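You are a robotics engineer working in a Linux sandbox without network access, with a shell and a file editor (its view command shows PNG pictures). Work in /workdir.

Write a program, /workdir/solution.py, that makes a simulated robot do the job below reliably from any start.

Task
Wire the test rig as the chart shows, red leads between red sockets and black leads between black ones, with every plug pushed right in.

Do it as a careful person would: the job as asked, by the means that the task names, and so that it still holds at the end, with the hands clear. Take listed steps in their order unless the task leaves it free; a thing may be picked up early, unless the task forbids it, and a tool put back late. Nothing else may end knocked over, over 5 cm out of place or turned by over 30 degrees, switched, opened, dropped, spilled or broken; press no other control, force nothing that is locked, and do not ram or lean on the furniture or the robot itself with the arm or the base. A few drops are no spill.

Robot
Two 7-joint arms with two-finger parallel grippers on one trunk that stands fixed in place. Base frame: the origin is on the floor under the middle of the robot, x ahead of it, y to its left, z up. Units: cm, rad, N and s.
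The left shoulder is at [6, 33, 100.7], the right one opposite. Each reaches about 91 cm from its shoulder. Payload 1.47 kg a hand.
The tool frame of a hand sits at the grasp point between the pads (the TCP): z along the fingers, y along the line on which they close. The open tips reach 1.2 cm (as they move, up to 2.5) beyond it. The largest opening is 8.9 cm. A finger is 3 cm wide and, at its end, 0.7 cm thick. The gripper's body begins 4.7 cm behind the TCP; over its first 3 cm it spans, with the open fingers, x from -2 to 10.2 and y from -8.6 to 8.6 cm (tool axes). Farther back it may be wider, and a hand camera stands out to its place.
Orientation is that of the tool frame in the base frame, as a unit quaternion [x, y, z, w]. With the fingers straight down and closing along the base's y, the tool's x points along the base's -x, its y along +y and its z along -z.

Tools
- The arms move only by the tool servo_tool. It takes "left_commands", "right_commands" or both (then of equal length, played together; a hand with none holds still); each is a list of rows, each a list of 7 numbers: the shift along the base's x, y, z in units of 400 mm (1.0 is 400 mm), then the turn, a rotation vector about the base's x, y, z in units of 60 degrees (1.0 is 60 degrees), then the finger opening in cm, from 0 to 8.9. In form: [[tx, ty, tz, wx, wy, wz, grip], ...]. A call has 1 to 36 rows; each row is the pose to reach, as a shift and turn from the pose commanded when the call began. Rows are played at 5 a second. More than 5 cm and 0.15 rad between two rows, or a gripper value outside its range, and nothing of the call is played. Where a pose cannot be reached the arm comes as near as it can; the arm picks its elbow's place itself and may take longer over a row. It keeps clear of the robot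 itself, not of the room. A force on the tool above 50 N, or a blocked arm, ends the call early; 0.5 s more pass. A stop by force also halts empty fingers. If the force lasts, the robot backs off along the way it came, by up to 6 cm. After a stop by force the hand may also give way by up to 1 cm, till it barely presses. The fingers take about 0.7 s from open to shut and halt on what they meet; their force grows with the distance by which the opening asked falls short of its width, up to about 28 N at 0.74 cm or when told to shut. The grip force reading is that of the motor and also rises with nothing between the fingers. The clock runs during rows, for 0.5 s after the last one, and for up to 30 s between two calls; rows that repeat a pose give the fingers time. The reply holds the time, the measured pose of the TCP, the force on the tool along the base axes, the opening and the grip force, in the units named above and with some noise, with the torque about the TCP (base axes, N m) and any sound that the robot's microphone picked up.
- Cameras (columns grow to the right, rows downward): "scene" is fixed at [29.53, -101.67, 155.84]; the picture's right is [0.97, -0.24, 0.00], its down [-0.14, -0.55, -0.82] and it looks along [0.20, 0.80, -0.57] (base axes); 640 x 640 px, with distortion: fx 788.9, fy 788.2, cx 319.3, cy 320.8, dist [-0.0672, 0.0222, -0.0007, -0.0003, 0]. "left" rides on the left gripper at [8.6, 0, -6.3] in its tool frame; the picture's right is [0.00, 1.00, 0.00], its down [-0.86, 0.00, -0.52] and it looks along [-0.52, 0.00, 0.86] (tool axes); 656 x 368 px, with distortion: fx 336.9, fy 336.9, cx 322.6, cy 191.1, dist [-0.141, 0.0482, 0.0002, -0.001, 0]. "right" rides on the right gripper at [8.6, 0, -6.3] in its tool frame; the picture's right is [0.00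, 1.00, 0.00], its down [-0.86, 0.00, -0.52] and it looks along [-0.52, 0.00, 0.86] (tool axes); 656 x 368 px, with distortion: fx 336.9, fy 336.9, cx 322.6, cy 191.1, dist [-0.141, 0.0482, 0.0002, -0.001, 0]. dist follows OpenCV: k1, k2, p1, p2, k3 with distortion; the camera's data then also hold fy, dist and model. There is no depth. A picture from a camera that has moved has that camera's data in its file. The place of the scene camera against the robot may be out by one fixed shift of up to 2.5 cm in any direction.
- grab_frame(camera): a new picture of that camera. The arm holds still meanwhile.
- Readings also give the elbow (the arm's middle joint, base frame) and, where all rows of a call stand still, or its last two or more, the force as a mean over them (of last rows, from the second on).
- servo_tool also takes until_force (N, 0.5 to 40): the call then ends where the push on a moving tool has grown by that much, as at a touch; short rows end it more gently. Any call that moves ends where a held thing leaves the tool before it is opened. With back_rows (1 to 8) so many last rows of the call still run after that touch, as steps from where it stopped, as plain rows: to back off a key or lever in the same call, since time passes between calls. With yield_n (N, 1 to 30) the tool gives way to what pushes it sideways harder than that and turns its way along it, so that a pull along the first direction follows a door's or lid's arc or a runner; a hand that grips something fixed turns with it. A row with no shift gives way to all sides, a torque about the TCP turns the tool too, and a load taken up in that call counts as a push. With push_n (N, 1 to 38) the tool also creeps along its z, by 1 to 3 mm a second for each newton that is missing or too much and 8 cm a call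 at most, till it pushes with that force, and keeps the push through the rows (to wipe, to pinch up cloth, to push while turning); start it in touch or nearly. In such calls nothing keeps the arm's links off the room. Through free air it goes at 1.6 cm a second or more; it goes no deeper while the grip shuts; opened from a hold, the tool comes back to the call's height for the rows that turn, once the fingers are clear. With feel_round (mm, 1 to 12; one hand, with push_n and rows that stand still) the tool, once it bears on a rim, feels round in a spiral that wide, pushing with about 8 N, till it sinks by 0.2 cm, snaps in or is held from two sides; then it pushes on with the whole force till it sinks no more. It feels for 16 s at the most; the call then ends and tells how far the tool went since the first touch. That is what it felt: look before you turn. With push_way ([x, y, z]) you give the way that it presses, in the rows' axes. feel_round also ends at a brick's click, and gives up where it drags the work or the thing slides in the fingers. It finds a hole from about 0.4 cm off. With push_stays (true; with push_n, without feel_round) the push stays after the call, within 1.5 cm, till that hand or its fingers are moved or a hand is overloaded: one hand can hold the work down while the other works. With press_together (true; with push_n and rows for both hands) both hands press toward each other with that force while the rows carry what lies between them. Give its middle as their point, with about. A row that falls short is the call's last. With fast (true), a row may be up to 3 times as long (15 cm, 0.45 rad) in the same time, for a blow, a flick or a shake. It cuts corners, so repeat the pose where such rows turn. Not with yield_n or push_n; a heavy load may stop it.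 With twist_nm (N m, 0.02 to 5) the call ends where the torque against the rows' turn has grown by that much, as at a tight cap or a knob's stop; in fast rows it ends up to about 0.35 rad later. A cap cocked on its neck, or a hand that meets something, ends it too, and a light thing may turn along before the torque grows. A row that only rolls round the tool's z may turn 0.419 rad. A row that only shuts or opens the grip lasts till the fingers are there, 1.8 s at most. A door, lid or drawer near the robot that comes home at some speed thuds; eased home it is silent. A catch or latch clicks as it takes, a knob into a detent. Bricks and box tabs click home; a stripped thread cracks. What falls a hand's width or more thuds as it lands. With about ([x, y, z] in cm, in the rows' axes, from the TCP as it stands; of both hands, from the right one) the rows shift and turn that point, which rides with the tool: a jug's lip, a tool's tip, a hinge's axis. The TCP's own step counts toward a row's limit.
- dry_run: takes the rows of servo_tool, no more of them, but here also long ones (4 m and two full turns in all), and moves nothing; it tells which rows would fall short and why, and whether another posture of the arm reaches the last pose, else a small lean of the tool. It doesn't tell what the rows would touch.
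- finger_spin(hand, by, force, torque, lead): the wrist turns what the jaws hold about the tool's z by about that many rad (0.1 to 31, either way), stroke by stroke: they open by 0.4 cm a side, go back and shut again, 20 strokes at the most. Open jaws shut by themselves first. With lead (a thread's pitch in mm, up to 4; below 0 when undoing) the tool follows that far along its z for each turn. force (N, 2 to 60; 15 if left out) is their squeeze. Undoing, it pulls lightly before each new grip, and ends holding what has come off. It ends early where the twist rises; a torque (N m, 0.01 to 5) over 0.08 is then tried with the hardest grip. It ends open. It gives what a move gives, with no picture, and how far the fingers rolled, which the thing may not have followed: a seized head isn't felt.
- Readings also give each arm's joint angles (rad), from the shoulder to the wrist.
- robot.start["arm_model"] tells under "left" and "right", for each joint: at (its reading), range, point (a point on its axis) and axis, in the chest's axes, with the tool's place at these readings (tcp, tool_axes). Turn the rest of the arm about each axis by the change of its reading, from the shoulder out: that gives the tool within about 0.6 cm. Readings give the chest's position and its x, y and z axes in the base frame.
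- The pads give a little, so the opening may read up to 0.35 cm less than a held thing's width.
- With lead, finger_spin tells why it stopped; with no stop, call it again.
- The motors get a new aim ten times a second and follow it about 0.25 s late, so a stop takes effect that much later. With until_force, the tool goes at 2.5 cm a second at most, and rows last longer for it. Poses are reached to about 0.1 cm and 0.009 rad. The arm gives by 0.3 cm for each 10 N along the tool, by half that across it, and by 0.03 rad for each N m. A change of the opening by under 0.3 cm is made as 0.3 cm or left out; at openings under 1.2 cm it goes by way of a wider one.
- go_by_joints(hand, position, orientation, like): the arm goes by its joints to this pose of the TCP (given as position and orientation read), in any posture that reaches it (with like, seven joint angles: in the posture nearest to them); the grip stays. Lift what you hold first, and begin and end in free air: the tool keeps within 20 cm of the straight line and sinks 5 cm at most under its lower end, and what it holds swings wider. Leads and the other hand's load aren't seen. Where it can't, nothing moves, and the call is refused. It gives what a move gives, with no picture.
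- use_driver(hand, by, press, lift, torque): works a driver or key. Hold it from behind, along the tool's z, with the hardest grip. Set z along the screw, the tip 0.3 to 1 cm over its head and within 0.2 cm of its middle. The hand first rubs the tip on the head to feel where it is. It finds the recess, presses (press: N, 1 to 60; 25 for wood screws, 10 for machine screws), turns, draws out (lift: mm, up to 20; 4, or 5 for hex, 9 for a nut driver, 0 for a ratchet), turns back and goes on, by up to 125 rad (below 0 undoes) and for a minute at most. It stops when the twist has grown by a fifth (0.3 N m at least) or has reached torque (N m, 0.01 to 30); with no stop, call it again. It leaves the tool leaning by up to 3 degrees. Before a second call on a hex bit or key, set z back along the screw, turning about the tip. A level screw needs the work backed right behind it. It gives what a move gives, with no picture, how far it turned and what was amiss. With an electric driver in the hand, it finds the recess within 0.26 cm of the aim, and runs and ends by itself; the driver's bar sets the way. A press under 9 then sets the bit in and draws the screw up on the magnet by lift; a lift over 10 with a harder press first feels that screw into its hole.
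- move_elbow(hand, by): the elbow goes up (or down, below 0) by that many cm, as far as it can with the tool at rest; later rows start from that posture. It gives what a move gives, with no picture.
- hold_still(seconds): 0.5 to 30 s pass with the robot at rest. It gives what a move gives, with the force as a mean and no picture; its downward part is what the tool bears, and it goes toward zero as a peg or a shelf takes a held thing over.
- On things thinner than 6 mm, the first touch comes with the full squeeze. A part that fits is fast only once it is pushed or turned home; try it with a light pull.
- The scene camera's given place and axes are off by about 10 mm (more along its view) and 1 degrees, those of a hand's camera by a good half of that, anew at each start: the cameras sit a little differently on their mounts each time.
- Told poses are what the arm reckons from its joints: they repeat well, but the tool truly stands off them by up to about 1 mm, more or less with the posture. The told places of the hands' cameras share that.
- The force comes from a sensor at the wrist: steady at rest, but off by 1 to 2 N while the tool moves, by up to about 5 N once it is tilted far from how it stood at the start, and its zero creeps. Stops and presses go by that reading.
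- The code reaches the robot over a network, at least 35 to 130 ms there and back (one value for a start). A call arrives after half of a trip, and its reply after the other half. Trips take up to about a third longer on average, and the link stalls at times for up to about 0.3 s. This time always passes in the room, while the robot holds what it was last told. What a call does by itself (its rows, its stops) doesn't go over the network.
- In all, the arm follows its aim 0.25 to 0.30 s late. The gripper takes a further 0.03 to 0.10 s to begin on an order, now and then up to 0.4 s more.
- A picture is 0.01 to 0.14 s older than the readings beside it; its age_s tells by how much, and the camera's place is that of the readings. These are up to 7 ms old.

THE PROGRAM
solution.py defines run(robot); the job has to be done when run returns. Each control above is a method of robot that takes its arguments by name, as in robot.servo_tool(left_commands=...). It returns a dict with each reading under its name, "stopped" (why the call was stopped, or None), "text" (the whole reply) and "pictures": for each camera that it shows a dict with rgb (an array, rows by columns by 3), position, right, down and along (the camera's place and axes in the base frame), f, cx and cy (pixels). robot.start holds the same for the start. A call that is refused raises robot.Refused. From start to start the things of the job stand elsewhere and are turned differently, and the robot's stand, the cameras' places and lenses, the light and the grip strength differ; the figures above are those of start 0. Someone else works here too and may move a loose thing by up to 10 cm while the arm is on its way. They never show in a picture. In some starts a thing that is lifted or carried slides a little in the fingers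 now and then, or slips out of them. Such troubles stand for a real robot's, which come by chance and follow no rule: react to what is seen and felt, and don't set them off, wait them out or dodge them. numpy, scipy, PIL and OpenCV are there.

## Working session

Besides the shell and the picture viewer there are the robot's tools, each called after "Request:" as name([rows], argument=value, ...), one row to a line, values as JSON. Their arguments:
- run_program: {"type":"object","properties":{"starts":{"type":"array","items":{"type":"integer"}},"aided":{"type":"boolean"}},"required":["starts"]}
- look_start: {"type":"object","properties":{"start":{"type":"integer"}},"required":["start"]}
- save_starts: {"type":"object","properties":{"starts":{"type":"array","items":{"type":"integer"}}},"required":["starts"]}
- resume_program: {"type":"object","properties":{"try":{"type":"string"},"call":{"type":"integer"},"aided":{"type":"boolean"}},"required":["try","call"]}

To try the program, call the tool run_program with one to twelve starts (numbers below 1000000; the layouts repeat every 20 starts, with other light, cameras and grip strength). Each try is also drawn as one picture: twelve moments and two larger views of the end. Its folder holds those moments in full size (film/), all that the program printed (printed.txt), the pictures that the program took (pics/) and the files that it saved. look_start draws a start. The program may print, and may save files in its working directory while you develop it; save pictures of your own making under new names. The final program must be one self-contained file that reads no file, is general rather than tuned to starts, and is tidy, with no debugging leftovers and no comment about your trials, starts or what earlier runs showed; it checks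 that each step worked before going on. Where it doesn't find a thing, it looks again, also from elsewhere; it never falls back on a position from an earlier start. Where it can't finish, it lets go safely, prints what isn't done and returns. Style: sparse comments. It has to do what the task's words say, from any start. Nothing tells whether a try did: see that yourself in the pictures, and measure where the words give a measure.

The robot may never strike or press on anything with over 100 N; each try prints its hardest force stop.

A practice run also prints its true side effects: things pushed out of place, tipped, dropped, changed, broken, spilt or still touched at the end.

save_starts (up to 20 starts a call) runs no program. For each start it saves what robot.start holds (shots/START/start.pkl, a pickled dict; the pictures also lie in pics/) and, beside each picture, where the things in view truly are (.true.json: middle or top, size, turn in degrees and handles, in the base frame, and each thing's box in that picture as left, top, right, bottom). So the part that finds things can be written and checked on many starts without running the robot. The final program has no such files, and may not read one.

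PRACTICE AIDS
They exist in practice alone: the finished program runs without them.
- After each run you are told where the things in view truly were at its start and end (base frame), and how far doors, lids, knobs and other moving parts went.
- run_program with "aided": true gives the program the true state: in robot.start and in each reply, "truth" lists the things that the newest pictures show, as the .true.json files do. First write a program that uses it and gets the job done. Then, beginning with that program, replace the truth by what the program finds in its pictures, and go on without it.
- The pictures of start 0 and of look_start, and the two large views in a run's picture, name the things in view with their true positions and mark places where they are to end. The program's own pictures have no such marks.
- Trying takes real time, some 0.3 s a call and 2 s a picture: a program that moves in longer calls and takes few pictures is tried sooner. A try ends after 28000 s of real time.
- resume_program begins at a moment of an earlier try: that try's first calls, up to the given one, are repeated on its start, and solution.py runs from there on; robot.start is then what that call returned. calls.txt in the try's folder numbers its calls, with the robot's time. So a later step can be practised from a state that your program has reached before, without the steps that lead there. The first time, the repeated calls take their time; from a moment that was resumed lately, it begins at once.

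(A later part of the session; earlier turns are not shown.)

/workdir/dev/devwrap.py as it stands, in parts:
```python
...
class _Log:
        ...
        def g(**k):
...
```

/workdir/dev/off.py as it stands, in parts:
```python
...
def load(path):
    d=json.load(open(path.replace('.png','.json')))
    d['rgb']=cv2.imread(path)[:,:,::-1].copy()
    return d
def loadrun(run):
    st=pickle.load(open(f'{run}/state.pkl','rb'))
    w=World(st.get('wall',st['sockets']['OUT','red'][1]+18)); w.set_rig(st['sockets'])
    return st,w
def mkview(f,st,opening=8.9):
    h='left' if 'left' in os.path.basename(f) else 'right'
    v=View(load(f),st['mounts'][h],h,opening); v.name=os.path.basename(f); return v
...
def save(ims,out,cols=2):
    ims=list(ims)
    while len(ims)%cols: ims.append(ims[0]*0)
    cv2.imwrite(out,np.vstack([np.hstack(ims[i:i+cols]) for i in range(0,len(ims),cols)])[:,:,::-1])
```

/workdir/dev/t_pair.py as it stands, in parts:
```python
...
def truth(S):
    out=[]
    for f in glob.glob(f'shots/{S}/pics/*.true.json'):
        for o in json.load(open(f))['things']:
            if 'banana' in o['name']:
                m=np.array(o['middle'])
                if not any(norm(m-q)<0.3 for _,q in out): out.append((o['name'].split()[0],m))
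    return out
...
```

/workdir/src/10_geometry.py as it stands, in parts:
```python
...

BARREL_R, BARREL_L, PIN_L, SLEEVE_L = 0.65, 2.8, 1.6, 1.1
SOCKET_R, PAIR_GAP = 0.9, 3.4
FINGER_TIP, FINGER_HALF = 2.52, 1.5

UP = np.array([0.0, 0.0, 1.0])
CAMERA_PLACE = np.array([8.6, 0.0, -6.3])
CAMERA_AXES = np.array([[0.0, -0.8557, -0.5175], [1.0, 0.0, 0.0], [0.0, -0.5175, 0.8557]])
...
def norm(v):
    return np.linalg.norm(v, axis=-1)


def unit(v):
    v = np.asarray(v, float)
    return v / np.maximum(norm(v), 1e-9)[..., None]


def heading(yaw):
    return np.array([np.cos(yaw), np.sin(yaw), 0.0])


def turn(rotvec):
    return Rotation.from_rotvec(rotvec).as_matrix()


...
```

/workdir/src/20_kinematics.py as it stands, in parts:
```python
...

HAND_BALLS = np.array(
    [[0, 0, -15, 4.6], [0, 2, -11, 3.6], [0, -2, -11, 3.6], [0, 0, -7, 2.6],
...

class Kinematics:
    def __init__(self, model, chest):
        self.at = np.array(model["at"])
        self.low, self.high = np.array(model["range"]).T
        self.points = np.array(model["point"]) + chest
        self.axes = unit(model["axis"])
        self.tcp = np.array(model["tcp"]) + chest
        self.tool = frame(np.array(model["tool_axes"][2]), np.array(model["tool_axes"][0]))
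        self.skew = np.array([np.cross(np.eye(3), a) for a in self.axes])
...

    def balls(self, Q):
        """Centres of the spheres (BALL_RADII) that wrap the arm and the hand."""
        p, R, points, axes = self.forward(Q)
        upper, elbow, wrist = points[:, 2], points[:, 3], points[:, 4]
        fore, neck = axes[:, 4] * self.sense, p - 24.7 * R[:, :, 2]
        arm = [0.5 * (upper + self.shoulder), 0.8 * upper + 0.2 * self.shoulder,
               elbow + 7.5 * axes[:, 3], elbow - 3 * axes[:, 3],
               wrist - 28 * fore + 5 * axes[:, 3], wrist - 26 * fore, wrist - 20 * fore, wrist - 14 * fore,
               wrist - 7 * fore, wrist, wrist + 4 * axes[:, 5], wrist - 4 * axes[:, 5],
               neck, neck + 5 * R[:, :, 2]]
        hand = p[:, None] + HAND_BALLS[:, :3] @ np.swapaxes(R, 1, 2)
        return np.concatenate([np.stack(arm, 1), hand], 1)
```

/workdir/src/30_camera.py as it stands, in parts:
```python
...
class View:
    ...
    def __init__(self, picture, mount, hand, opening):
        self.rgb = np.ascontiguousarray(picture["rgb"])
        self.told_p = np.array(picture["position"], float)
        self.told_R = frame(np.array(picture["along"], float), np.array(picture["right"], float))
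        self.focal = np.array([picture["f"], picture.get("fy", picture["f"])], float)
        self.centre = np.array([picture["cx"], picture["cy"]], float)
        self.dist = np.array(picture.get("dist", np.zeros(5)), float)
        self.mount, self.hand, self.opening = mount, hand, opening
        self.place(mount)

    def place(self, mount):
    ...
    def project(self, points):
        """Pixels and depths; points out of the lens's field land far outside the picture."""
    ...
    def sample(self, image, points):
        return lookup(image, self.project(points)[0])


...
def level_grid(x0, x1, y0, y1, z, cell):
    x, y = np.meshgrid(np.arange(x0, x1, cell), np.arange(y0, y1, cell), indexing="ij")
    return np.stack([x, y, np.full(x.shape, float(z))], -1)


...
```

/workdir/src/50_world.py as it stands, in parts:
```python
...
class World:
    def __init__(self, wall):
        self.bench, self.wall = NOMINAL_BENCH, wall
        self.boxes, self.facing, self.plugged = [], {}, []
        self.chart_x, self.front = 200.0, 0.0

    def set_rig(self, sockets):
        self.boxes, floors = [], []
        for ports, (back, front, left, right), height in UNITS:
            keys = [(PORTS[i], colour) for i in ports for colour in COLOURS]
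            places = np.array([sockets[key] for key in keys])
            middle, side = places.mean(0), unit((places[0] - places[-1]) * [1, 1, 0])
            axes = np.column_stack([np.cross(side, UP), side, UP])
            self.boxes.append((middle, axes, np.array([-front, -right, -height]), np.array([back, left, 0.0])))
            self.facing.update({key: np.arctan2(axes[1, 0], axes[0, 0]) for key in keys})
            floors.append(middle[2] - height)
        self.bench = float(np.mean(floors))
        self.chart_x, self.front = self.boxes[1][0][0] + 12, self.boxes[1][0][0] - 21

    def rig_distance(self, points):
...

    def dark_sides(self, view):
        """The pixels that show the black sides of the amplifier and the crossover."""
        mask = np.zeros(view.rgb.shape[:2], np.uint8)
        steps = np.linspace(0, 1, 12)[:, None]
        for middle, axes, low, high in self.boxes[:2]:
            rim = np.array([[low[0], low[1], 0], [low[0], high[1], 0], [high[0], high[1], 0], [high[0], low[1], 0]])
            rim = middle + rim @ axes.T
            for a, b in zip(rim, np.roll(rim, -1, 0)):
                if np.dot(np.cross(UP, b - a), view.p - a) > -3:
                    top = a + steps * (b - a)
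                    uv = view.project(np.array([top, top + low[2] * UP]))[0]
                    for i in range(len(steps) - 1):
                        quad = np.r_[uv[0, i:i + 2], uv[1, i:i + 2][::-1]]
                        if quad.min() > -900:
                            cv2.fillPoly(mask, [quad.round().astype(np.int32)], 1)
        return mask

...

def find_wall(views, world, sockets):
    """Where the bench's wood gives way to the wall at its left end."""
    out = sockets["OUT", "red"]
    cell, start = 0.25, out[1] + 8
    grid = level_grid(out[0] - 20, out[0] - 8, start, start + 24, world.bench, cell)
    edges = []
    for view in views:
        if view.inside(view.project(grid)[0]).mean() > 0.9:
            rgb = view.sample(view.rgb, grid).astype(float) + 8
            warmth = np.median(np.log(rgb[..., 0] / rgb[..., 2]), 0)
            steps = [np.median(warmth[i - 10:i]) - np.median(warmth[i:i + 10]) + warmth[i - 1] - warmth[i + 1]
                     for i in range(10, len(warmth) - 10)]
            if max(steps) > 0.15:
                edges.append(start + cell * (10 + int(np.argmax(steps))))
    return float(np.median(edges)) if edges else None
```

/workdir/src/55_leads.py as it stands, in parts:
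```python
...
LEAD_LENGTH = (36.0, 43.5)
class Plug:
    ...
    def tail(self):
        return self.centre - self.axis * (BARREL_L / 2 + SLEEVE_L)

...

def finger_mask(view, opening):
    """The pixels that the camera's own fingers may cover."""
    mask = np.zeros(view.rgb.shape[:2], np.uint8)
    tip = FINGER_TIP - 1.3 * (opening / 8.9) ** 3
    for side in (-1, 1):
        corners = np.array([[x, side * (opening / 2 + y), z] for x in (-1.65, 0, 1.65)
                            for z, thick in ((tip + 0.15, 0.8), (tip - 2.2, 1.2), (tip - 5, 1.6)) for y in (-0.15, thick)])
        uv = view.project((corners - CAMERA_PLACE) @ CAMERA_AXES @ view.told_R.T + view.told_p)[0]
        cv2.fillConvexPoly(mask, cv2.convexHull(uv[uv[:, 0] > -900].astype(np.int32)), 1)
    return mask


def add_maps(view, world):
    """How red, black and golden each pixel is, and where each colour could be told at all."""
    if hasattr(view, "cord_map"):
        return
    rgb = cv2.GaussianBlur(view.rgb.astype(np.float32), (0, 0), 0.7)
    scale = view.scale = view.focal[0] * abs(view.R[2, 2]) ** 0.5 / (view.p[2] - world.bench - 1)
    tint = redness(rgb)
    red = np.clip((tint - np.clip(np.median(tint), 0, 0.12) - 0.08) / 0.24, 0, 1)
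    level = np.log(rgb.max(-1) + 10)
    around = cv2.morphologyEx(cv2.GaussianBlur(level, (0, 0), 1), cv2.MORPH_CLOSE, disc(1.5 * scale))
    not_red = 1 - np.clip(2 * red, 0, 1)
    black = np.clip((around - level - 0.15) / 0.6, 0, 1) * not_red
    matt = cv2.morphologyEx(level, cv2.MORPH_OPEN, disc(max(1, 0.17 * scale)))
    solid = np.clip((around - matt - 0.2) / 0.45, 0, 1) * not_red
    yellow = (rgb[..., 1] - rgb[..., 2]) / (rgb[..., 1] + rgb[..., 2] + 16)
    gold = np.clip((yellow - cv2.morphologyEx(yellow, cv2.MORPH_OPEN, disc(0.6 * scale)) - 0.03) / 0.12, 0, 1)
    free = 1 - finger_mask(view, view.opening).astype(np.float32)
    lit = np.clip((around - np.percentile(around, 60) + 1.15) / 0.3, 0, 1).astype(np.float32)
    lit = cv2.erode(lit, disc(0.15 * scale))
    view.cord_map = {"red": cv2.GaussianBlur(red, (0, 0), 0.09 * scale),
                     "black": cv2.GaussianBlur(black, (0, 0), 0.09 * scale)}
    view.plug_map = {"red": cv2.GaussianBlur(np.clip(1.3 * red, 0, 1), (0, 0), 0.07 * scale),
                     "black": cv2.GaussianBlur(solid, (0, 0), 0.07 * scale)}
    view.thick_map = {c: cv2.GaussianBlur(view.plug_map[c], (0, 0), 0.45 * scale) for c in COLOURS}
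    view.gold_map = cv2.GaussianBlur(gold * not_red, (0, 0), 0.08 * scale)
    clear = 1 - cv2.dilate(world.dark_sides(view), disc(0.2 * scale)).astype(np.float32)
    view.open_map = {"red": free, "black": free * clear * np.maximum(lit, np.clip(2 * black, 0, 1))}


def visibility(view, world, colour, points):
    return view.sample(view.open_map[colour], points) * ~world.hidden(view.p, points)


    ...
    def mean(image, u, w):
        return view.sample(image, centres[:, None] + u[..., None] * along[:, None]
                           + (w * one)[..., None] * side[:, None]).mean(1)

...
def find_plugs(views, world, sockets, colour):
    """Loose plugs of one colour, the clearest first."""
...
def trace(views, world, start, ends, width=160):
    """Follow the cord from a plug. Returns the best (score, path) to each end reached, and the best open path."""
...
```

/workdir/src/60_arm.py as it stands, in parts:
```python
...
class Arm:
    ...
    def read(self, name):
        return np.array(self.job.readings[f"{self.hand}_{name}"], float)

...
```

```bash
cd /workdir; sed -i "s/o\['middle'\]/o['centre']/" dev/t_pair.py; time OMP_NUM_THREADS=1 OPENBLAS_NUM_THREADS=1 python3 dev/t_pair.py
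```

```text
== 0 truth 10
red 0.94/0.3 0.94/0.2 0.92/0.2 0.91/0.2 0.91/0.2 0.86/0.3 boxgap 6.4 2.0
   1:0.38(4.1) | 0:0.37(4.1) | 4:0.30(4.2) | 5:0.37(7.2) | 2:0.33(4.2) | 3:0.38(7.2)
black 0.93/0.2 0.92/0.1 0.91/23.9 0.86/21.1 0.85/0.1 0.84/0.1 0.62/56.2 0.58/52.8 boxgap 5.0 4.6
   - | - | 3:0.26(4.2) | 2:0.28(4.2) | 5:0.35(18.2) | 4:0.35(18.2) | - | -
== 1 truth 10
red 0.92/0.2 0.90/0.1 0.87/0.3 0.86/0.1 0.83/0.3 0.80/0.3 0.62/25.0 boxgap 3.7 0.2
   2:0.37(4.2) | 3:0.35(4.2) | 0:0.36(4.2) | 1:0.36(4.2) | 5:0.35(4.2) | 4:0.36(4.2) | -
black 0.90/0.0 0.88/0.1 0.86/0.2 0.85/23.6 0.83/0.1 0.80/23.0 0.61/13.7 boxgap 0.4
   - | - | 4:0.33(4.4) | 5:0.29(4.2) | 2:0.33(4.4) | 3:0.29(4.2) | -
== 2 truth 10
red 0.93/0.1 0.93/0.2 0.91/0.2 0.87/0.3 0.87/0.3 0.86/0.3 boxgap 4.1
   1:0.39(4.2) | 0:0.38(4.2) | 3:0.36(4.9) | 2:0.37(4.9) | 5:0.40(4.2) | 4:0.41(4.2)
black 0.90/0.1 0.87/0.2 0.86/0.1 0.85/21.2 0.85/0.3 0.82/21.6 0.51/55.2 0.51/17.7 boxgap 6.4 5.9 0.6
   2:0.33(4.2) | 4:0.29(4.2) | 0:0.33(4.2) | 5:0.31(4.2) | 1:0.29(4.2) | 3:0.31(4.2) | - | -
== 3 truth 10
red 0.94/0.3 0.93/0.2 0.92/0.3 0.92/0.2 0.91/0.2 0.91/0.2 boxgap 4.4
   2:0.38(4.2) | 4:0.41(4.2) | 0:0.39(4.2) | 5:0.41(4.5) | 1:0.40(4.2) | 3:0.40(4.5)
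black 0.90/20.9 0.90/23.0 0.89/0.2 0.89/0.1 0.86/0.3 0.86/0.2 0.55/54.5 0.54/52.5 0.51/50.4 boxgap 6.3 5.3
   1:0.37(4.2) | 0:0.37(4.2) | - | 5:0.28(4.1) | - | 3:0.28(4.1) | - | - | -
== 4 truth 10
red 0.95/0.2 0.92/0.3 0.91/0.1 0.89/0.2 0.89/0.1 0.88/0.2 boxgap 4.6
   3:0.40(4.2) | 5:0.37(4.2) | 4:0.37(4.2) | 0:0.40(4.2) | 2:0.38(4.2) | 1:0.36(4.2)
black 0.92/0.1 0.90/0.1 0.88/28.0 0.87/0.1 0.87/0.1 0.85/28.4 0.53/58.3 0.51/57.3 boxgap 5.3
   1:0.34(4.2) | 0:0.33(4.2) | 5:0.32(4.2) | 4:0.31(4.2) | 3:0.33(4.2) | 2:0.33(4.2) | - | -
== 5 truth 10
red 0.91/0.2 0.91/0.3 0.90/0.2 0.89/0.2 0.89/0.2 0.88/0.2 0.52/16.5 boxgap 5.8 0.6
   2:0.36(3.3) | 3:0.37(4.2) | 0:0.35(3.3) | 1:0.37(4.2) | 5:0.41(4.2) | 4:0.40(4.2) | -
black 0.90/0.1 0.90/35.8 0.90/0.1 0.88/0.2 0.87/0.1 0.80/34.1 0.52/65.9 0.51/47.9 0.51/19.9 boxgap 4.4 4.8 0.8 0.6
   4:0.28(4.2) | 5:0.23(4.1) | 3:0.16(4.2) | - | 0:0.27(4.2) | 1:0.26(4.1) | - | - | 4:-0.33(21.2)
== 6 truth 10
red 0.91/0.1 0.88/0.2 0.87/0.2 0.85/0.1 0.83/0.2 0.82/0.2 boxgap 4.5
   3:0.39(4.3) | 2:0.35(4.2) | 1:0.35(4.2) | 0:0.39(4.3) | 5:0.30(4.2) | 4:0.30(4.2)
black 0.85/0.2 0.83/0.1 0.83/0.1 0.80/0.1 0.77/30.8 0.77/29.5 0.57/61.8 0.53/62.4 boxgap 6.4 3.4
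   2:0.22(4.2) | 3:0.29(4.2) | 0:0.21(4.2) | 1:0.29(4.2) | 5:0.25(4.3) | 4:0.24(4.3) | - | -
== 7 truth 10
red 0.91/0.2 0.91/0.1 0.87/0.1 0.87/0.1 0.86/0.0 0.78/0.1 0.53/18.9 boxgap 2.5 0.4
   1:0.38(4.3) | 0:0.39(4.3) | 3:0.42(4.2) | 2:0.42(4.2) | 5:0.41(4.2) | 4:0.40(4.2) | -
black 0.91/0.1 0.91/0.2 0.90/22.3 0.89/23.1 0.85/0.2 0.84/0.2 0.55/36.6 boxgap 5.4 5.4 0.4
   - | 4:0.32(4.2) | 3:0.33(4.3) | 2:0.32(4.3) | 1:0.32(4.2) | - | -
== 8 truth 10
red 0.96/0.3 0.95/0.3 0.92/0.3 0.88/0.2 0.85/0.2 0.85/0.2 0.63/24.7 0.51/25.2 boxgap 4.3 3.3 -0.0
   1:0.38(4.2) | 0:0.38(4.2) | 3:0.41(4.2) | 2:0.41(4.2) | 5:0.42(4.3) | 4:0.42(4.3) | - | -
black 0.89/0.1 0.88/0.1 0.88/0.1 0.88/0.2 0.85/23.1 0.72/23.4 0.53/15.7 boxgap 6.4 0.6
   3:0.31(4.2) | 2:0.33(4.2) | 1:0.32(4.2) | 0:0.32(4.2) | 5:0.26(4.4) | 4:0.26(4.4) | -
== 9 truth 10
red 0.92/0.2 0.90/0.2 0.90/0.2 0.89/3.9 0.88/0.3 0.82/0.3 0.51/19.5 boxgap 2.9 0.7
   2:0.41(4.2) | 3:0.43(3.9) | 0:0.41(4.2) | 1:0.43(3.9) | - | 4:0.38(4.2) | -
black 0.89/0.1 0.87/0.1 0.87/0.2 0.85/4.1 0.82/0.1 0.82/0.2 boxgap 4.5 4.0
   4:0.29(3.1) | - | 3:0.30(4.2) | 2:0.29(4.2) | 0:0.30(3.1) | -
== 10 truth 10
red 0.92/0.3 0.90/0.3 0.88/0.3 0.88/0.3 0.85/0.2 0.85/0.2 0.54/22.6 0.53/17.8 boxgap 3.9 0.6 0.7
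   1:0.40(3.2) | 0:0.39(3.2) | 3:0.44(4.2) | 2:0.43(4.2) | 5:0.41(4.2) | 4:0.41(4.2) | - | -
black 0.89/32.8 0.88/0.1 0.86/30.0 0.86/0.1 0.85/0.1 0.71/0.2 0.58/48.7 boxgap 3.9 -0.0
   2:0.32(4.2) | 5:0.30(4.2) | 0:0.31(4.2) | 4:0.24(4.2) | 3:0.25(4.2) | 1:0.31(4.2) | -
== 11 truth 10
red 0.96/0.3 0.95/0.3 0.91/0.2 0.90/0.2 0.87/0.2 0.86/0.2 boxgap 
   1:0.39(4.2) | 0:0.39(4.2) | 3:0.40(4.2) | 2:0.39(4.2) | 5:0.40(4.2) | 4:0.40(4.2)
black 0.92/0.2 0.89/0.1 0.88/0.1 0.86/23.7 0.80/0.2 0.73/21.4 boxgap 4.5
   - | 2:0.30(4.2) | 1:0.32(4.2) | 5:0.31(4.2) | 0:0.33(4.2) | 3:0.31(4.2)
== 13 truth 10
red 0.90/0.2 0.88/0.2 0.88/0.1 0.86/0.3 0.84/0.3 0.83/0.2 0.54/19.0 boxgap 0.5
   3:0.42(4.2) | 2:0.39(4.2) | 1:0.38(4.2) | 0:0.42(4.2) | 5:0.36(4.0) | 4:0.36(4.0) | -
black 0.88/0.1 0.87/21.1 0.86/0.1 0.83/0.1 0.82/0.1 0.81/19.4 0.55/35.4 0.52/19.7 boxgap 4.8 4.8 0.4 0.1
   2:0.31(4.2) | 5:0.25(4.3) | 0:0.32(4.2) | - | - | 1:0.28(4.3) | - | -
== 14 truth 10
red 0.88/0.3 0.86/0.2 0.85/0.3 0.84/0.4 0.84/0.4 0.78/0.1 boxgap 5.6
   4:0.36(6.0) | 5:0.36(4.2) | 3:0.37(4.2) | 2:0.37(4.2) | 0:0.36(6.0) | 1:0.35(4.2)
black 0.87/36.5 0.85/35.3 0.85/0.3 0.84/0.3 0.77/0.2 0.73/0.3 boxgap 5.5 3.0
   1:0.29(4.2) | 0:0.29(4.2) | 3:0.25(4.2) | - | 5:0.25(4.4) | 4:0.26(4.4)
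== 15 truth 10
red 0.91/0.2 0.89/0.2 0.89/0.3 0.88/0.2 0.87/0.2 0.87/0.2 0.51/20.0 boxgap 3.9 0.6
   3:0.37(4.2) | 2:0.41(4.2) | 1:0.42(4.2) | 0:0.36(4.2) | 5:0.37(4.2) | 4:0.37(4.2) | -
black 0.94/0.1 0.93/0.1 0.85/28.9 0.84/30.3 0.81/0.2 0.72/0.2 0.56/61.0 0.52/53.9 boxgap 4.0
   1:0.33(4.2) | 0:0.35(4.2) | 3:0.31(4.2) | 2:0.31(4.2) | 5:0.34(4.2) | 4:0.34(4.2) | - | -
== 16 truth 10
red 0.93/0.2 0.92/0.3 0.91/0.3 0.91/0.2 0.90/0.2 0.90/0.2 boxgap 6.2 5.4
   1:0.41(4.2) | 0:0.41(4.2) | - | 5:0.39(4.4) | - | 3:0.39(4.4)
black 0.89/22.6 0.89/22.1 0.88/0.2 0.85/0.2 0.82/0.1 0.82/0.2 0.54/55.4 0.52/40.3 0.51/50.8 boxgap 4.7 4.3 0.4
   1:0.33(4.2) | 0:0.33(4.2) | - | 4:0.34(4.3) | 3:0.34(4.3) | - | - | - | -
== 17 truth 10
red 0.95/0.2 0.93/0.2 0.92/0.3 0.90/0.3 0.88/0.4 0.88/0.2 0.53/20.3 boxgap 6.0 0.4
   5:0.41(4.2) | 2:0.39(4.2) | - | 4:0.40(4.2) | 3:0.41(4.2) | 0:0.41(4.2) | -
black 0.90/0.2 0.90/0.1 0.89/27.2 0.89/0.1 0.87/0.1 0.80/26.8 0.54/18.0 0.51/12.8 boxgap 4.8 5.3 2.9 0.6
   1:0.35(4.2) | 0:0.34(4.2) | 5:0.33(4.3) | 4:0.30(4.2) | 3:0.32(4.2) | 2:0.32(4.3) | - | -
== 18 truth 10
red 0.94/0.3 0.94/0.4 0.92/0.3 0.91/0.4 0.90/0.4 0.88/0.3 boxgap 5.2
   5:0.39(4.3) | 2:0.41(4.2) | 1:0.41(4.2) | 4:0.40(4.2) | 3:0.41(4.2) | 0:0.38(4.3)
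black 0.94/31.6 0.90/31.8 0.89/0.1 0.87/0.1 0.87/0.2 0.85/0.2 0.51/36.9 boxgap 4.2
   6:0.27(5.3),1:0.30(2.4) | 6:0.29(6.0),0:0.32(2.4) | - | - | 5:0.34(4.2) | 4:0.33(4.2) | 1:0.27(6.0)
== 19 truth 10
red 0.93/0.2 0.90/0.2 0.89/0.1 0.86/0.1 0.84/0.1 0.80/0.2 0.54/21.8 0.52/22.4 boxgap 0.6 0.5
   1:0.38(4.2) | 0:0.39(4.2) | 5:0.40(4.9) | 4:0.38(4.2) | - | 2:0.40(4.9) | - | -
black 0.95/0.2 0.91/0.1 0.89/22.1 0.82/20.5 0.82/0.2 0.68/0.4 0.54/42.1 0.53/16.2 boxgap 5.0 6.3 -0.2 0.7
   1:0.29(4.2) | 0:0.28(4.2) | 3:0.34(4.1) | 2:0.35(4.1) | - | - | - | -
real	6m6.018s
user	11m29.030s
sys	0m0.617s
```

```bash
cd /workdir; grep -ho "stopped in row.*" runs/005_start2/log.txt | sed 's/row [0-9]*//' | cut -c1-330 | sort | uniq -c | head; grep -h "^\['time" runs/006_start0/log.txt; python3 - <<'E'
import json
for f in ('shots/2/pics/000_right.true.json','shots/2/pics/000_left.true.json'):
    print([ (o['name']) for o in json.load(open(f))['things']])
import glob
seen={}
for f in glob.glob('shots/*/pics/*.true.json'):
    for o in json.load(open(f))['things']:
        if 'lead' not in o['name'] and 'plug' not in o['name']: seen.setdefault(o['name'],o)
for k,o in seen.items(): print(o)
E
```

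```text
      1 stopped in  (left hand): it sank and bears again, or is held from two sides; the commanded pose is now the measured one ['heard: snap']
      1 stopped in  (left hand): it sank and bears again, or is held from two sides; the commanded pose is now the measured one ['time: 208.8', 'the left tool went since the first touch: [-0.1, 0.06, -1.62]', 'heard: snap', 'stops so far: 1, the hardest at 50 N', 'stopped in row 6 (left hand): it sank and bears again, or is held from tw
      1 stopped in  (left hand): the force on the tool changed by as much as was asked; the commanded pose now lies on the row's line, as far along as the tool got 
      2 stopped in  (right hand): it sank and bears again, or is held from two sides; the commanded pose is now the measured one ['heard: snap']
      1 stopped in  (right hand): it sank and bears again, or is held from two sides; the commanded pose is now the measured one ['time: 125.0', 'the right tool went since the first touch: [-0.03, -0.01, -1.35]', 'heard: snap', 'stops so far: 1, the hardest at 50 N', 'stopped in row 6 (right hand): it sank and bears again, or is held fr
      1 stopped in  (right hand): it sank and bears again, or is held from two sides; the commanded pose is now the measured one ['time: 165.0', 'the right tool went since the first touch: [0.11, -0.02, -1.42]', 'heard: snap', 'stops so far: 1, the hardest at 50 N', 'stopped in row 6 (right hand): it sank and bears again, or is held fro
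      6 stopped in  (right hand): the force on the tool changed by as much as was asked; the commanded pose now lies on the row's line, as far along as the tool got 
      1 stopped in  (right hand): the force on the tool passed its limit at 50 N (the readings are from after the stop); the commanded pose is now the measured one 
['red test lead', 'red banana plug', 'red banana plug', 'black test lead', 'black banana plug', 'black banana plug', 'red test lead', 'red banana plug', 'red banana plug', 'black test lead', 'black banana plug', 'black banana plug', 'red test lead', 'red banana plug', 'red banana plug', 'black test lead']
['red test lead', 'red banana plug', 'red banana plug', 'black test lead', 'black banana plug', 'black banana plug', 'red test lead', 'red banana plug', 'red banana plug', 'black test lead', 'black banana plug', 'black banana plug', 'red test lead', 'red banana plug', 'red banana plug', 'black test lead']
```

```bash
cd /workdir; python3 - <<'E'
s=open('src/20_kinematics.py').read()
a=s.index('HAND_BALLS = np.array('); b=s.index('class Kinematics')
s=s[:a]+'''# Spheres (x, y, z, radius) that wrap the hand, in the tool frame; a finger's y counts from its pad.
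BODY_BALLS = np.array(
    [[0, 0, -15, 4.2], [0, 1.6, -11, 3.4], [0, -1.6, -11, 3.4], [8.8, 0, -7.5, 2.0], [5.6, 0, -10.2, 0.9]]
    + [[0.3, y, -7, 2.5] for y in (-2.5, 0, 2.5)] + [[x, y, -5.5, 0.9] for x in (-1.3, 1.8) for y in (-4, 4)]
    + [[-4.2, y, z, 1.4] for y in (-0.6, 0.6) for z in (-8.7, -10.5)])
FINGER_BALLS = np.array(
    [[0, 4.1, -4.2, 0.9], [0, 3.5, -5.6, 0.9], [0, 0.7, -0.4, 0.7], [0, 0.7, 1.1, 0.7]]
    + [[x, y, z, 0.75] for x in (-0.6, 0.6) for y, z in ((3.0, -3.3), (2.0, -2.6), (1.05, -1.8))]
    + [[x, 0.35, z, 0.35] for x in (-1.15, 1.15) for z in (-0.7, 0.75, FINGER_TIP - 0.35)])
ARM_RADII = np.array([6.5, 6.5, 5.5, 5.5, 5.5, 5.0, 5.0, 5.0, 4.8, 4.4, 4.4, 4.4, 4.4, 4.4])
LINKS = len(ARM_RADII)


def hand_balls(opening):
    finger = FINGER_BALLS + [0, opening / 2, 0, 0]
    return np.r_[BODY_BALLS, finger, finger * [1, -1, 1, 1]]


BALL_RADII = np.r_[ARM_RADII, hand_balls(0)[:, 3]]


'''+s[b:]
s=s.replace("def balls(self, Q):","def balls(self, Q, opening):").replace("HAND_BALLS[:, :3] @ np.swapaxes","hand_balls(opening)[:, :3] @ np.swapaxes")
open('src/20_kinematics.py','w').write(s)

s=open('src/10_geometry.py').read()
s=s.replace("FINGER_TIP, FINGER_HALF = 2.52, 1.5","FINGER_TIP, FINGER_HALF, WIDE, RELEASE = 2.52, 1.5, 8.9, 1.9")
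s=s.replace("BARREL_R, BARREL_L, PIN_L, SLEEVE_L = 0.65, 2.8, 1.6, 1.1","BARREL_R, BARREL_L, PIN_R, PIN_L, SLEEVE_L = 0.65, 2.8, 0.2, 1.6, 1.1")
open('src/10_geometry.py','w').write(s)

s=open('src/50_world.py').read()
s=s.replace("""        self.chart_x, self.front = 200.0, 0.0
""","""        self.row, self.chart_x, self.front = 55.0, 200.0, 0.0
        self.arches = np.zeros((0, 3))
""")
s=s.replace("""        self.chart_x, self.front = self.boxes[1][0][0] + 12, self.boxes[1][0][0] - 21
""","""        self.row = self.boxes[1][0][0]
        self.chart_x, self.front = self.row + 12, self.row - 21
""")
s=s.replace("""    def dark_sides(self, view):""","""    def cord_distance(self, points):
        \"\"\"To the cords that stand up from the sockets.\"\"\"
        rising = [place + z * UP for place in self.plugged for z in (4, 7, 10, 13)]
        if not rising:
            return np.full(points.shape[:-1], 20.0)
        return np.minimum(cKDTree(np.r_[self.arches, rising]).query(points, distance_upper_bound=20)[0], 20)

    def dark_sides(self, view):""")
a=s.index('def find_wall')
s=s[:a]+'''def find_wall(views, world, sockets):
    """Where the bench's wood gives way to the wall at its left end."""
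    out = sockets["OUT", "red"]
    cell, start = 0.25, out[1] + 8
    grid = level_grid(out[0] - 21, out[0] - 7, start, start + 24, world.bench, cell)
    edges = []
    for view in views:
        seen = view.sample(view.free, grid) > 0.99
        rgb = view.sample(view.rgb, grid).astype(float) + 8
        warmth = np.ma.median(np.ma.array(np.log(rgb[..., 0] / rgb[..., 2]), mask=~seen), 0).filled(0)
        steps = [(np.median(warmth[i - 10:i]) - np.median(warmth[i:i + 10]) + warmth[i - 1] - warmth[i + 1])
                 * (seen[:, i - 10:i + 10].mean(0).min() > 0.4) for i in range(10, len(warmth) - 10)]
        if max(steps) > 0.15:
            edges.append(start + cell * (10 + int(np.argmax(steps))))
    return float(np.median(edges)) if edges else None


'''
open('src/50_world.py','w').write(s)

s=open('src/55_leads.py').read()
a=s.index('def finger_mask'); b=s.index('def add_maps')
s=s[:a]+s[b:]
s=s.replace("    free = 1 - finger_mask(view, view.opening).astype(np.float32)\n","")
s=s.replace('{"red": free, "black": free * clear','{"red": view.free, "black": view.free * clear')
open('src/55_leads.py','w').write(s)

s=open('src/30_camera.py').read()
s=s.replace("""        self.mount, self.hand, self.opening = mount, hand, opening
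        self.place(mount)
""","""        self.mount, self.hand = mount, hand
        self.place(mount)
        self.free = 1 - self.finger_mask(opening).astype(np.float32)

    def finger_mask(self, opening):
        mask = np.zeros(self.rgb.shape[:2], np.uint8)
        tip = FINGER_TIP - 1.3 * (opening / WIDE) ** 3
        sections = ((tip + 0.15, 0.8), (tip - 0.6, 1.4), (tip - 5, 1.9))
        for side in (-1, 1):
            corners = np.array([[x, side * (opening / 2 + y), z] for x in (-1.65, 0, 1.65)
                                for z, thick in sections for y in (-0.15, thick)])
            uv = self.project((corners - CAMERA_PLACE) @ CAMERA_AXES @ self.told_R.T + self.told_p)[0]
            cv2.fillConvexPoly(mask, cv2.convexHull(uv[uv[:, 0] > -900].astype(np.int32)), 1)
        return mask
""")
open('src/30_camera.py','w').write(s)
E
cat > src/57_pairing.py <<'E'
def support(views, world, colour, path):
    """The share of a cord's path that the views bear out, of what they can see of it."""
    seen = np.array([visibility(view, world, colour, path) for view in views])
    value = np.array([view.sample(view.cord_map[colour], path) for view in views])
    clear = seen.sum(0) > 1.5
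    return float(np.mean((seen * value).sum(0)[clear] / seen.sum(0)[clear] > 0.3)) if clear.sum() > 3 else 1.0


def best_pairs(ends, weights):
    """The pairing of some of the ends with the greatest total weight."""
    if len(ends) < 2:
        return 0.0, []
    first, rest = ends[0], ends[1:]
    best = best_pairs(rest, weights)
    for other in rest:
        weight = weights.get(frozenset((first, other)), 0)
        if weight > 0:
            total, pairs = best_pairs([end for end in rest if end is not other], weights)
            if total + weight > best[0]:
                best = (total + weight, pairs + [(first, other)])
    return best


class Leads:
    """What is known of the plugs of one colour, and of which two share a cord."""

    def __init__(self, colour, world, sockets):
        self.colour, self.world, self.sockets = colour, world, sockets
        self.loose, self.seated = [], {}

    def open_ends(self):
        return [plug for port, plug in self.seated.items() if PARTNER[port] not in self.seated]

    def seat(self, plug, port):
        self.loose.remove(plug)
        place = self.sockets[port, self.colour]
        plug.centre, plug.axis, plug.port, plug.cord = place + BARREL_L / 2 * UP, -UP, port, None
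        self.seated[port] = plug
        self.world.plugged.append(place)

    def update(self, views):
        found = find_plugs(views, self.world, self.sockets, self.colour)
        found = [plug for plug in found if plug.score > 0.55][:9 - len(self.seated)]
        plugs, fresh = [], []
        for old in self.loose:
            same = [new for new in found if norm(new.centre - old.centre) < 1.2 and new.axis @ old.axis > 0.85]
            sight = sum(visibility(view, self.world, self.colour, np.array([old.tail, old.tip])).min() > 0.9
                        and norm(view.p - old.centre) < 46 for view in views)
            if same:
                found.remove(same[0])
                if sight >= 2 or same[0].score > old.score:
                    old.centre, old.axis, old.score = same[0].centre, same[0].axis, same[0].score
            if same or sight < 2:
                plugs.append(old)
        fresh = found
        self.loose = sorted(plugs + fresh, key=lambda plug: -plug.score)[:9 - len(self.seated)]
        self.pair(views, fresh)

    def pair(self, views, fresh):
        ends = self.open_ends() + self.loose
        weights, cords = {}, {}
        for a, b in itertools.combinations(ends, 2):
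            gap = norm(a.tail - b.tail)
            if gap < LEAD_LENGTH[1] and not (a.port and b.port):
                weight = sum(np.clip((plug.score - 0.65) * 5, -0.6, 0.4) for plug in (a, b))
                weight += 0.8 * (gap < 6.5 and a.axis @ b.axis > 0.8) + 0.5 * (a.mate is b) * min(a.surety, 4)
                weights[frozenset((a, b))] = weight + 0.6 * (b in fresh and a.mate is not None and a.mate not in ends)
        for plug in ends:
            if plug.cord is not None and plug.mate in ends and support(views, self.world, self.colour, plug.cord) > 0.8:
                continue
            if sum(visibility(view, self.world, self.colour, plug.tail[None])[0] for view in views) < 1.5:
                continue
            arrivals, cords[plug] = trace(views, self.world, plug, [end for end in ends if end is not plug])
            for end, (fit, path) in arrivals.items():
                if fit > 0.12 and frozenset((plug, end)) in weights:
                    weights[frozenset((plug, end))] += 1.5 + 3 * fit
                    cords[plug, end] = path
        total, pairs = best_pairs(ends, weights)
        for plug in ends:
            plug.mate, plug.surety, plug.cord = None, 0.0, cords.get(plug, plug.cord)
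        for a, b in pairs:
            a.mate, b.mate = b, a
            a.surety = b.surety = total - best_pairs(ends, {**weights, frozenset((a, b)): 0})[0]
            for one, other in ((a, b), (b, a)):
                if (one, other) in cords:
                    one.cord, other.cord = cords[one, other], cords[one, other][::-1]
        self.loose = [plug for plug in self.loose if plug.mate is not None or plug.score > 0.66]


# ---------------------------------------------------------------- the held plug

def fit_held(view, pose, centre, axis):
    """The held plug's centre and axis in the tool frame, from the edges seen between the fingers.

    Its distance from the camera can't be seen and is kept. Also returns how clear the edges were.
    """
    p, R = pose
    image = np.log(cv2.GaussianBlur(view.rgb.astype(np.float32), (0, 0), 0.6) + 12)
    eye, side = (view.p - p) @ R, np.array([0.0, 1.0, 0.0])
    tip = centre + axis * (BARREL_L / 2 + PIN_L)
    ray = unit(tip - eye)
    down = np.cross(ray, side)

    def edges(shift, tilt, lateral):
        a = turn(tilt[:, None] * side) @ axis
        c = tip + shift[:, None] * down + lateral[:, None] * side - a * (BARREL_L / 2 + PIN_L)
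        near = np.cross(side, a)

        def contrast(along, rims, across_way):
            """Rims are (toward the camera, sideways); across_way is (down, sideways) for each."""
            rims, across_way = np.array(rims), np.array(across_way)
            points = (c + along * a)[:, None] + rims[:, :1] * near[:, None] + rims[:, 1:] * side
            gap = 0.045 * (across_way[:, :1] * down + across_way[:, 1:] * side)
            step = view.sample(image, p + (points + gap) @ R.T) - view.sample(image, p + (points - gap) @ R.T)
            return step.mean(1)

        def arc(radius, angles):
            return ([[radius * np.cos(t), radius * np.sin(t)] for t in angles],
                    [[np.cos(t), 0.85 * np.sin(t)] for t in angles])

        front = contrast(BARREL_L / 2, *arc(BARREL_R, (-0.9, -0.7, -0.5, 0.5, 0.7, 0.9)))
        rear = contrast(-BARREL_L / 2, *arc(BARREL_R, (-0.7, -0.45, -0.2, 0, 0.2, 0.45, 0.7)))
        pin = contrast(BARREL_L / 2 + PIN_L - 0.1, *arc(PIN_R - 0.03, (-1.5, -0.9, -0.3, 0.3, 0.9, 1.5)))
        clear = np.sqrt(np.maximum(np.c_[front[:, 1:].mean(1), -rear[:, 0], pin[:, 2]], 0))
        return clear.sum(1) - 1.0 * tilt ** 2 - 0.15 * shift ** 2 - 2 * lateral ** 2, c, a, clear

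    best = np.zeros(3)
    for spans, counts in (((0.9, 0.36, 0.12), (61, 25, 3)), ((0.05, 0.04, 0.08), (9, 9, 9))):
        grid = np.meshgrid(*[middle + np.linspace(-s, s, n) for middle, s, n in zip(best, spans, counts)])
        grid = np.array([g.ravel() for g in grid])
        score, centres, axes, clear = edges(*grid)
        i = int(score.argmax())
        best = grid[:, i]
    return centres[i], axes[i], clear[i]


def find_hole(view, socket, reach=0.6):
    """The socket's hole, a dark spot in a bright ring, near where it should be; and how clear it is."""
    level = np.log(view.rgb[..., 1].astype(np.float32) + 12)
    grid = level_grid(-reach, reach, -reach, reach, 0, 0.025).reshape(-1, 3) + socket
    spokes = np.array([heading(t) for t in np.arange(12) * np.pi / 6])
    hole, ring, cap = (view.sample(level, grid[:, None] + r * spokes) for r in (0.1, 0.28, 0.48))
    score = np.sort(ring - 0.7 * hole - 0.3 * cap, 1)[:, :9].mean(1)
    return grid[score.argmax()], float(score.max())


E
cat > /tmp/t.py <<'E'
exec(open('/workdir/dev/off.py').read())
st,w=loadrun('runs/005_start2')
ims=[]
for f,key in (('087_right',('TWEETER','black')),('089_right',('TWEETER','black')),('124_right',('HIGH','red')),('127_right',('HIGH','red')),('163_left',('TWEETER','red')),('165_left',('TWEETER','red'))):
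    v=mkview(f'runs/005_start2/pics/{f}.png',st,1.3)
    R=v.told_R@CAMERA_AXES.T; p=v.told_p-R@CAMERA_PLACE
    lean=np.radians(12); a=np.array([-np.cos(lean),0,np.sin(lean)]); inw=np.array([np.sin(lean),0,np.cos(lean)])
    along=1.4-0.25-2.52*np.sin(lean)-1.5*np.cos(lean)
    c=-along*a-(0.58-2.52*np.cos(lean)-1.5*np.sin(lean))*inw
    t=time.time()
    c2,a2,cl=fit_held(v,(p,R),c,a)
    h,sc=find_hole(v,st['sockets'][key])
    print(f,c2+3*a2-c-3*a,'tilt %.1f'%np.degrees(np.arcsin(a2[2])),cl,h-st['sockets'][key],'%.2f'%sc,time.time()-t)
    im=(255*(v.rgb[225:368,280:360]/255.)**0.6).astype(np.uint8); im=cv2.resize(im,None,fx=3,fy=3,interpolation=cv2.INTER_CUBIC)
    n=np.cross([0,1,0],a2)
    pts=[p+R@(c2+s*a2+r*(np.cos(t)*n+np.sin(t)*np.array([0,1,0]))) for s,r in ((1.4,.65),(-1.4,.65),(2.9,.17)) for t in np.linspace(-1,1,5)]+[h]
    for q in v.project(np.array(pts))[0]: cv2.circle(im,tuple(((q-[280,225]+0.5)*3-0.5).round().astype(int)),1,(0,255,0),-1)
    ims.append(im)
save(ims,'v/a.png',6)
E
python3 /tmp/t.py
```

```text
087_right [-0.01  0.12 -0.01] tilt 13.7 [0.29 0.79 0.67] [0.15 0.08 0.  ] 1.30 0.11875152587890625
089_right [-0.38 -0.1  -0.5 ] tilt 17.7 [0.61 0.49 0.56] [0.1  0.08 0.  ] 1.19 0.11042261123657227
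124_right [-0.15 -0.06 -0.2 ] tilt 24.6 [0.44 0.63 0.62] [0.15 0.08 0.  ] 1.08 0.10654640197753906
127_right [-0.41 -0.06 -0.54] tilt 18.3 [0.61 0.63 0.66] [0.1  0.08 0.  ] 0.93 0.10618185997009277
163_left [-0.22 -0.06 -0.28] tilt 23.5 [0.37 0.57 0.56] [0.1  0.07 0.  ] 1.14 0.060912132263183594
165_left [-0.5  -0.06 -0.63] tilt 16.6 [0.56 0.58 0.64] [0.08 0.07 0.  ] 1.04 0.06300091743469238
```

View /workdir/v/a.png

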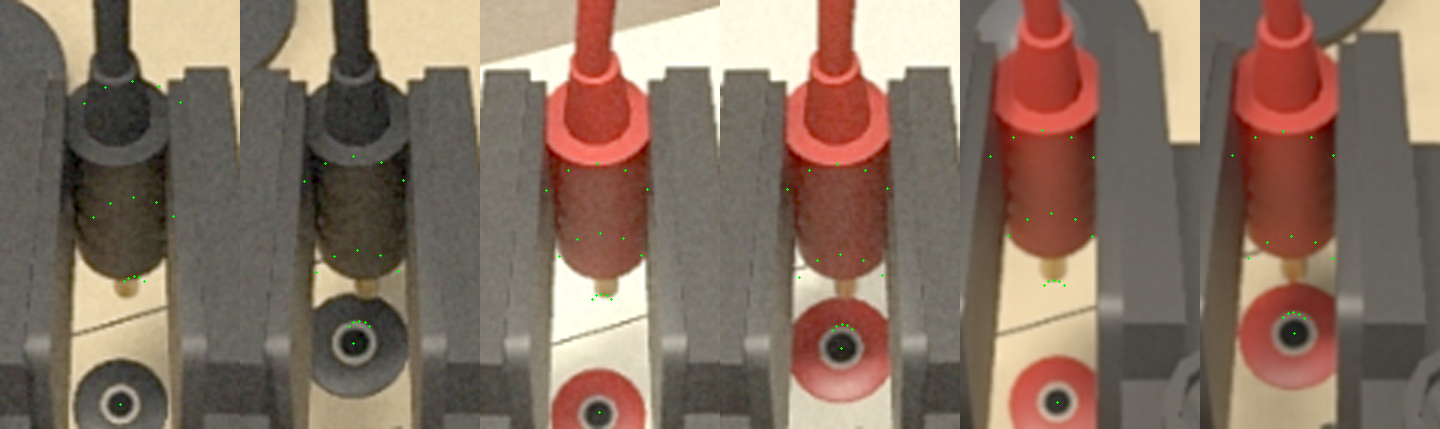

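```bash
cd /workdir; sed -i 's/near = np.cross(side, a)/near = np.cross(a, side)/' src/57_pairing.py; sed -i 's/n=np.cross(\[0,1,0\],a2)/n=np.cross(a2,[0,1,0])/' /tmp/t.py; cp /tmp/t.py dev/t_held.py; python3 /tmp/t.py
```

```text
087_right [ 0.02 -0.02  0.02] tilt 12.0 [1.12 0.73 0.8 ] [0.15 0.08 0.  ] 1.30 0.08136940002441406
089_right [ 0.05 -0.02  0.07] tilt 13.1 [1.04 0.73 0.56] [0.1  0.08 0.  ] 1.19 0.06643462181091309
124_right [ 0.02 -0.02  0.02] tilt 12.0 [1.05 0.88 0.88] [0.15 0.08 0.  ] 1.08 0.06290984153747559
127_right [ 0.06 -0.02  0.08] tilt 13.1 [1.04 0.89 0.67] [0.1  0.08 0.  ] 0.93 0.06101274490356445
163_left [-0.02 -0.06 -0.02] tilt 12.0 [1.03 0.78 0.74] [0.1  0.07 0.  ] 1.14 0.06401705741882324
165_left [-0.01 -0.06 -0.01] tilt 12.0 [0.97 0.77 0.64] [0.08 0.07 0.  ] 1.04 0.06445550918579102
```

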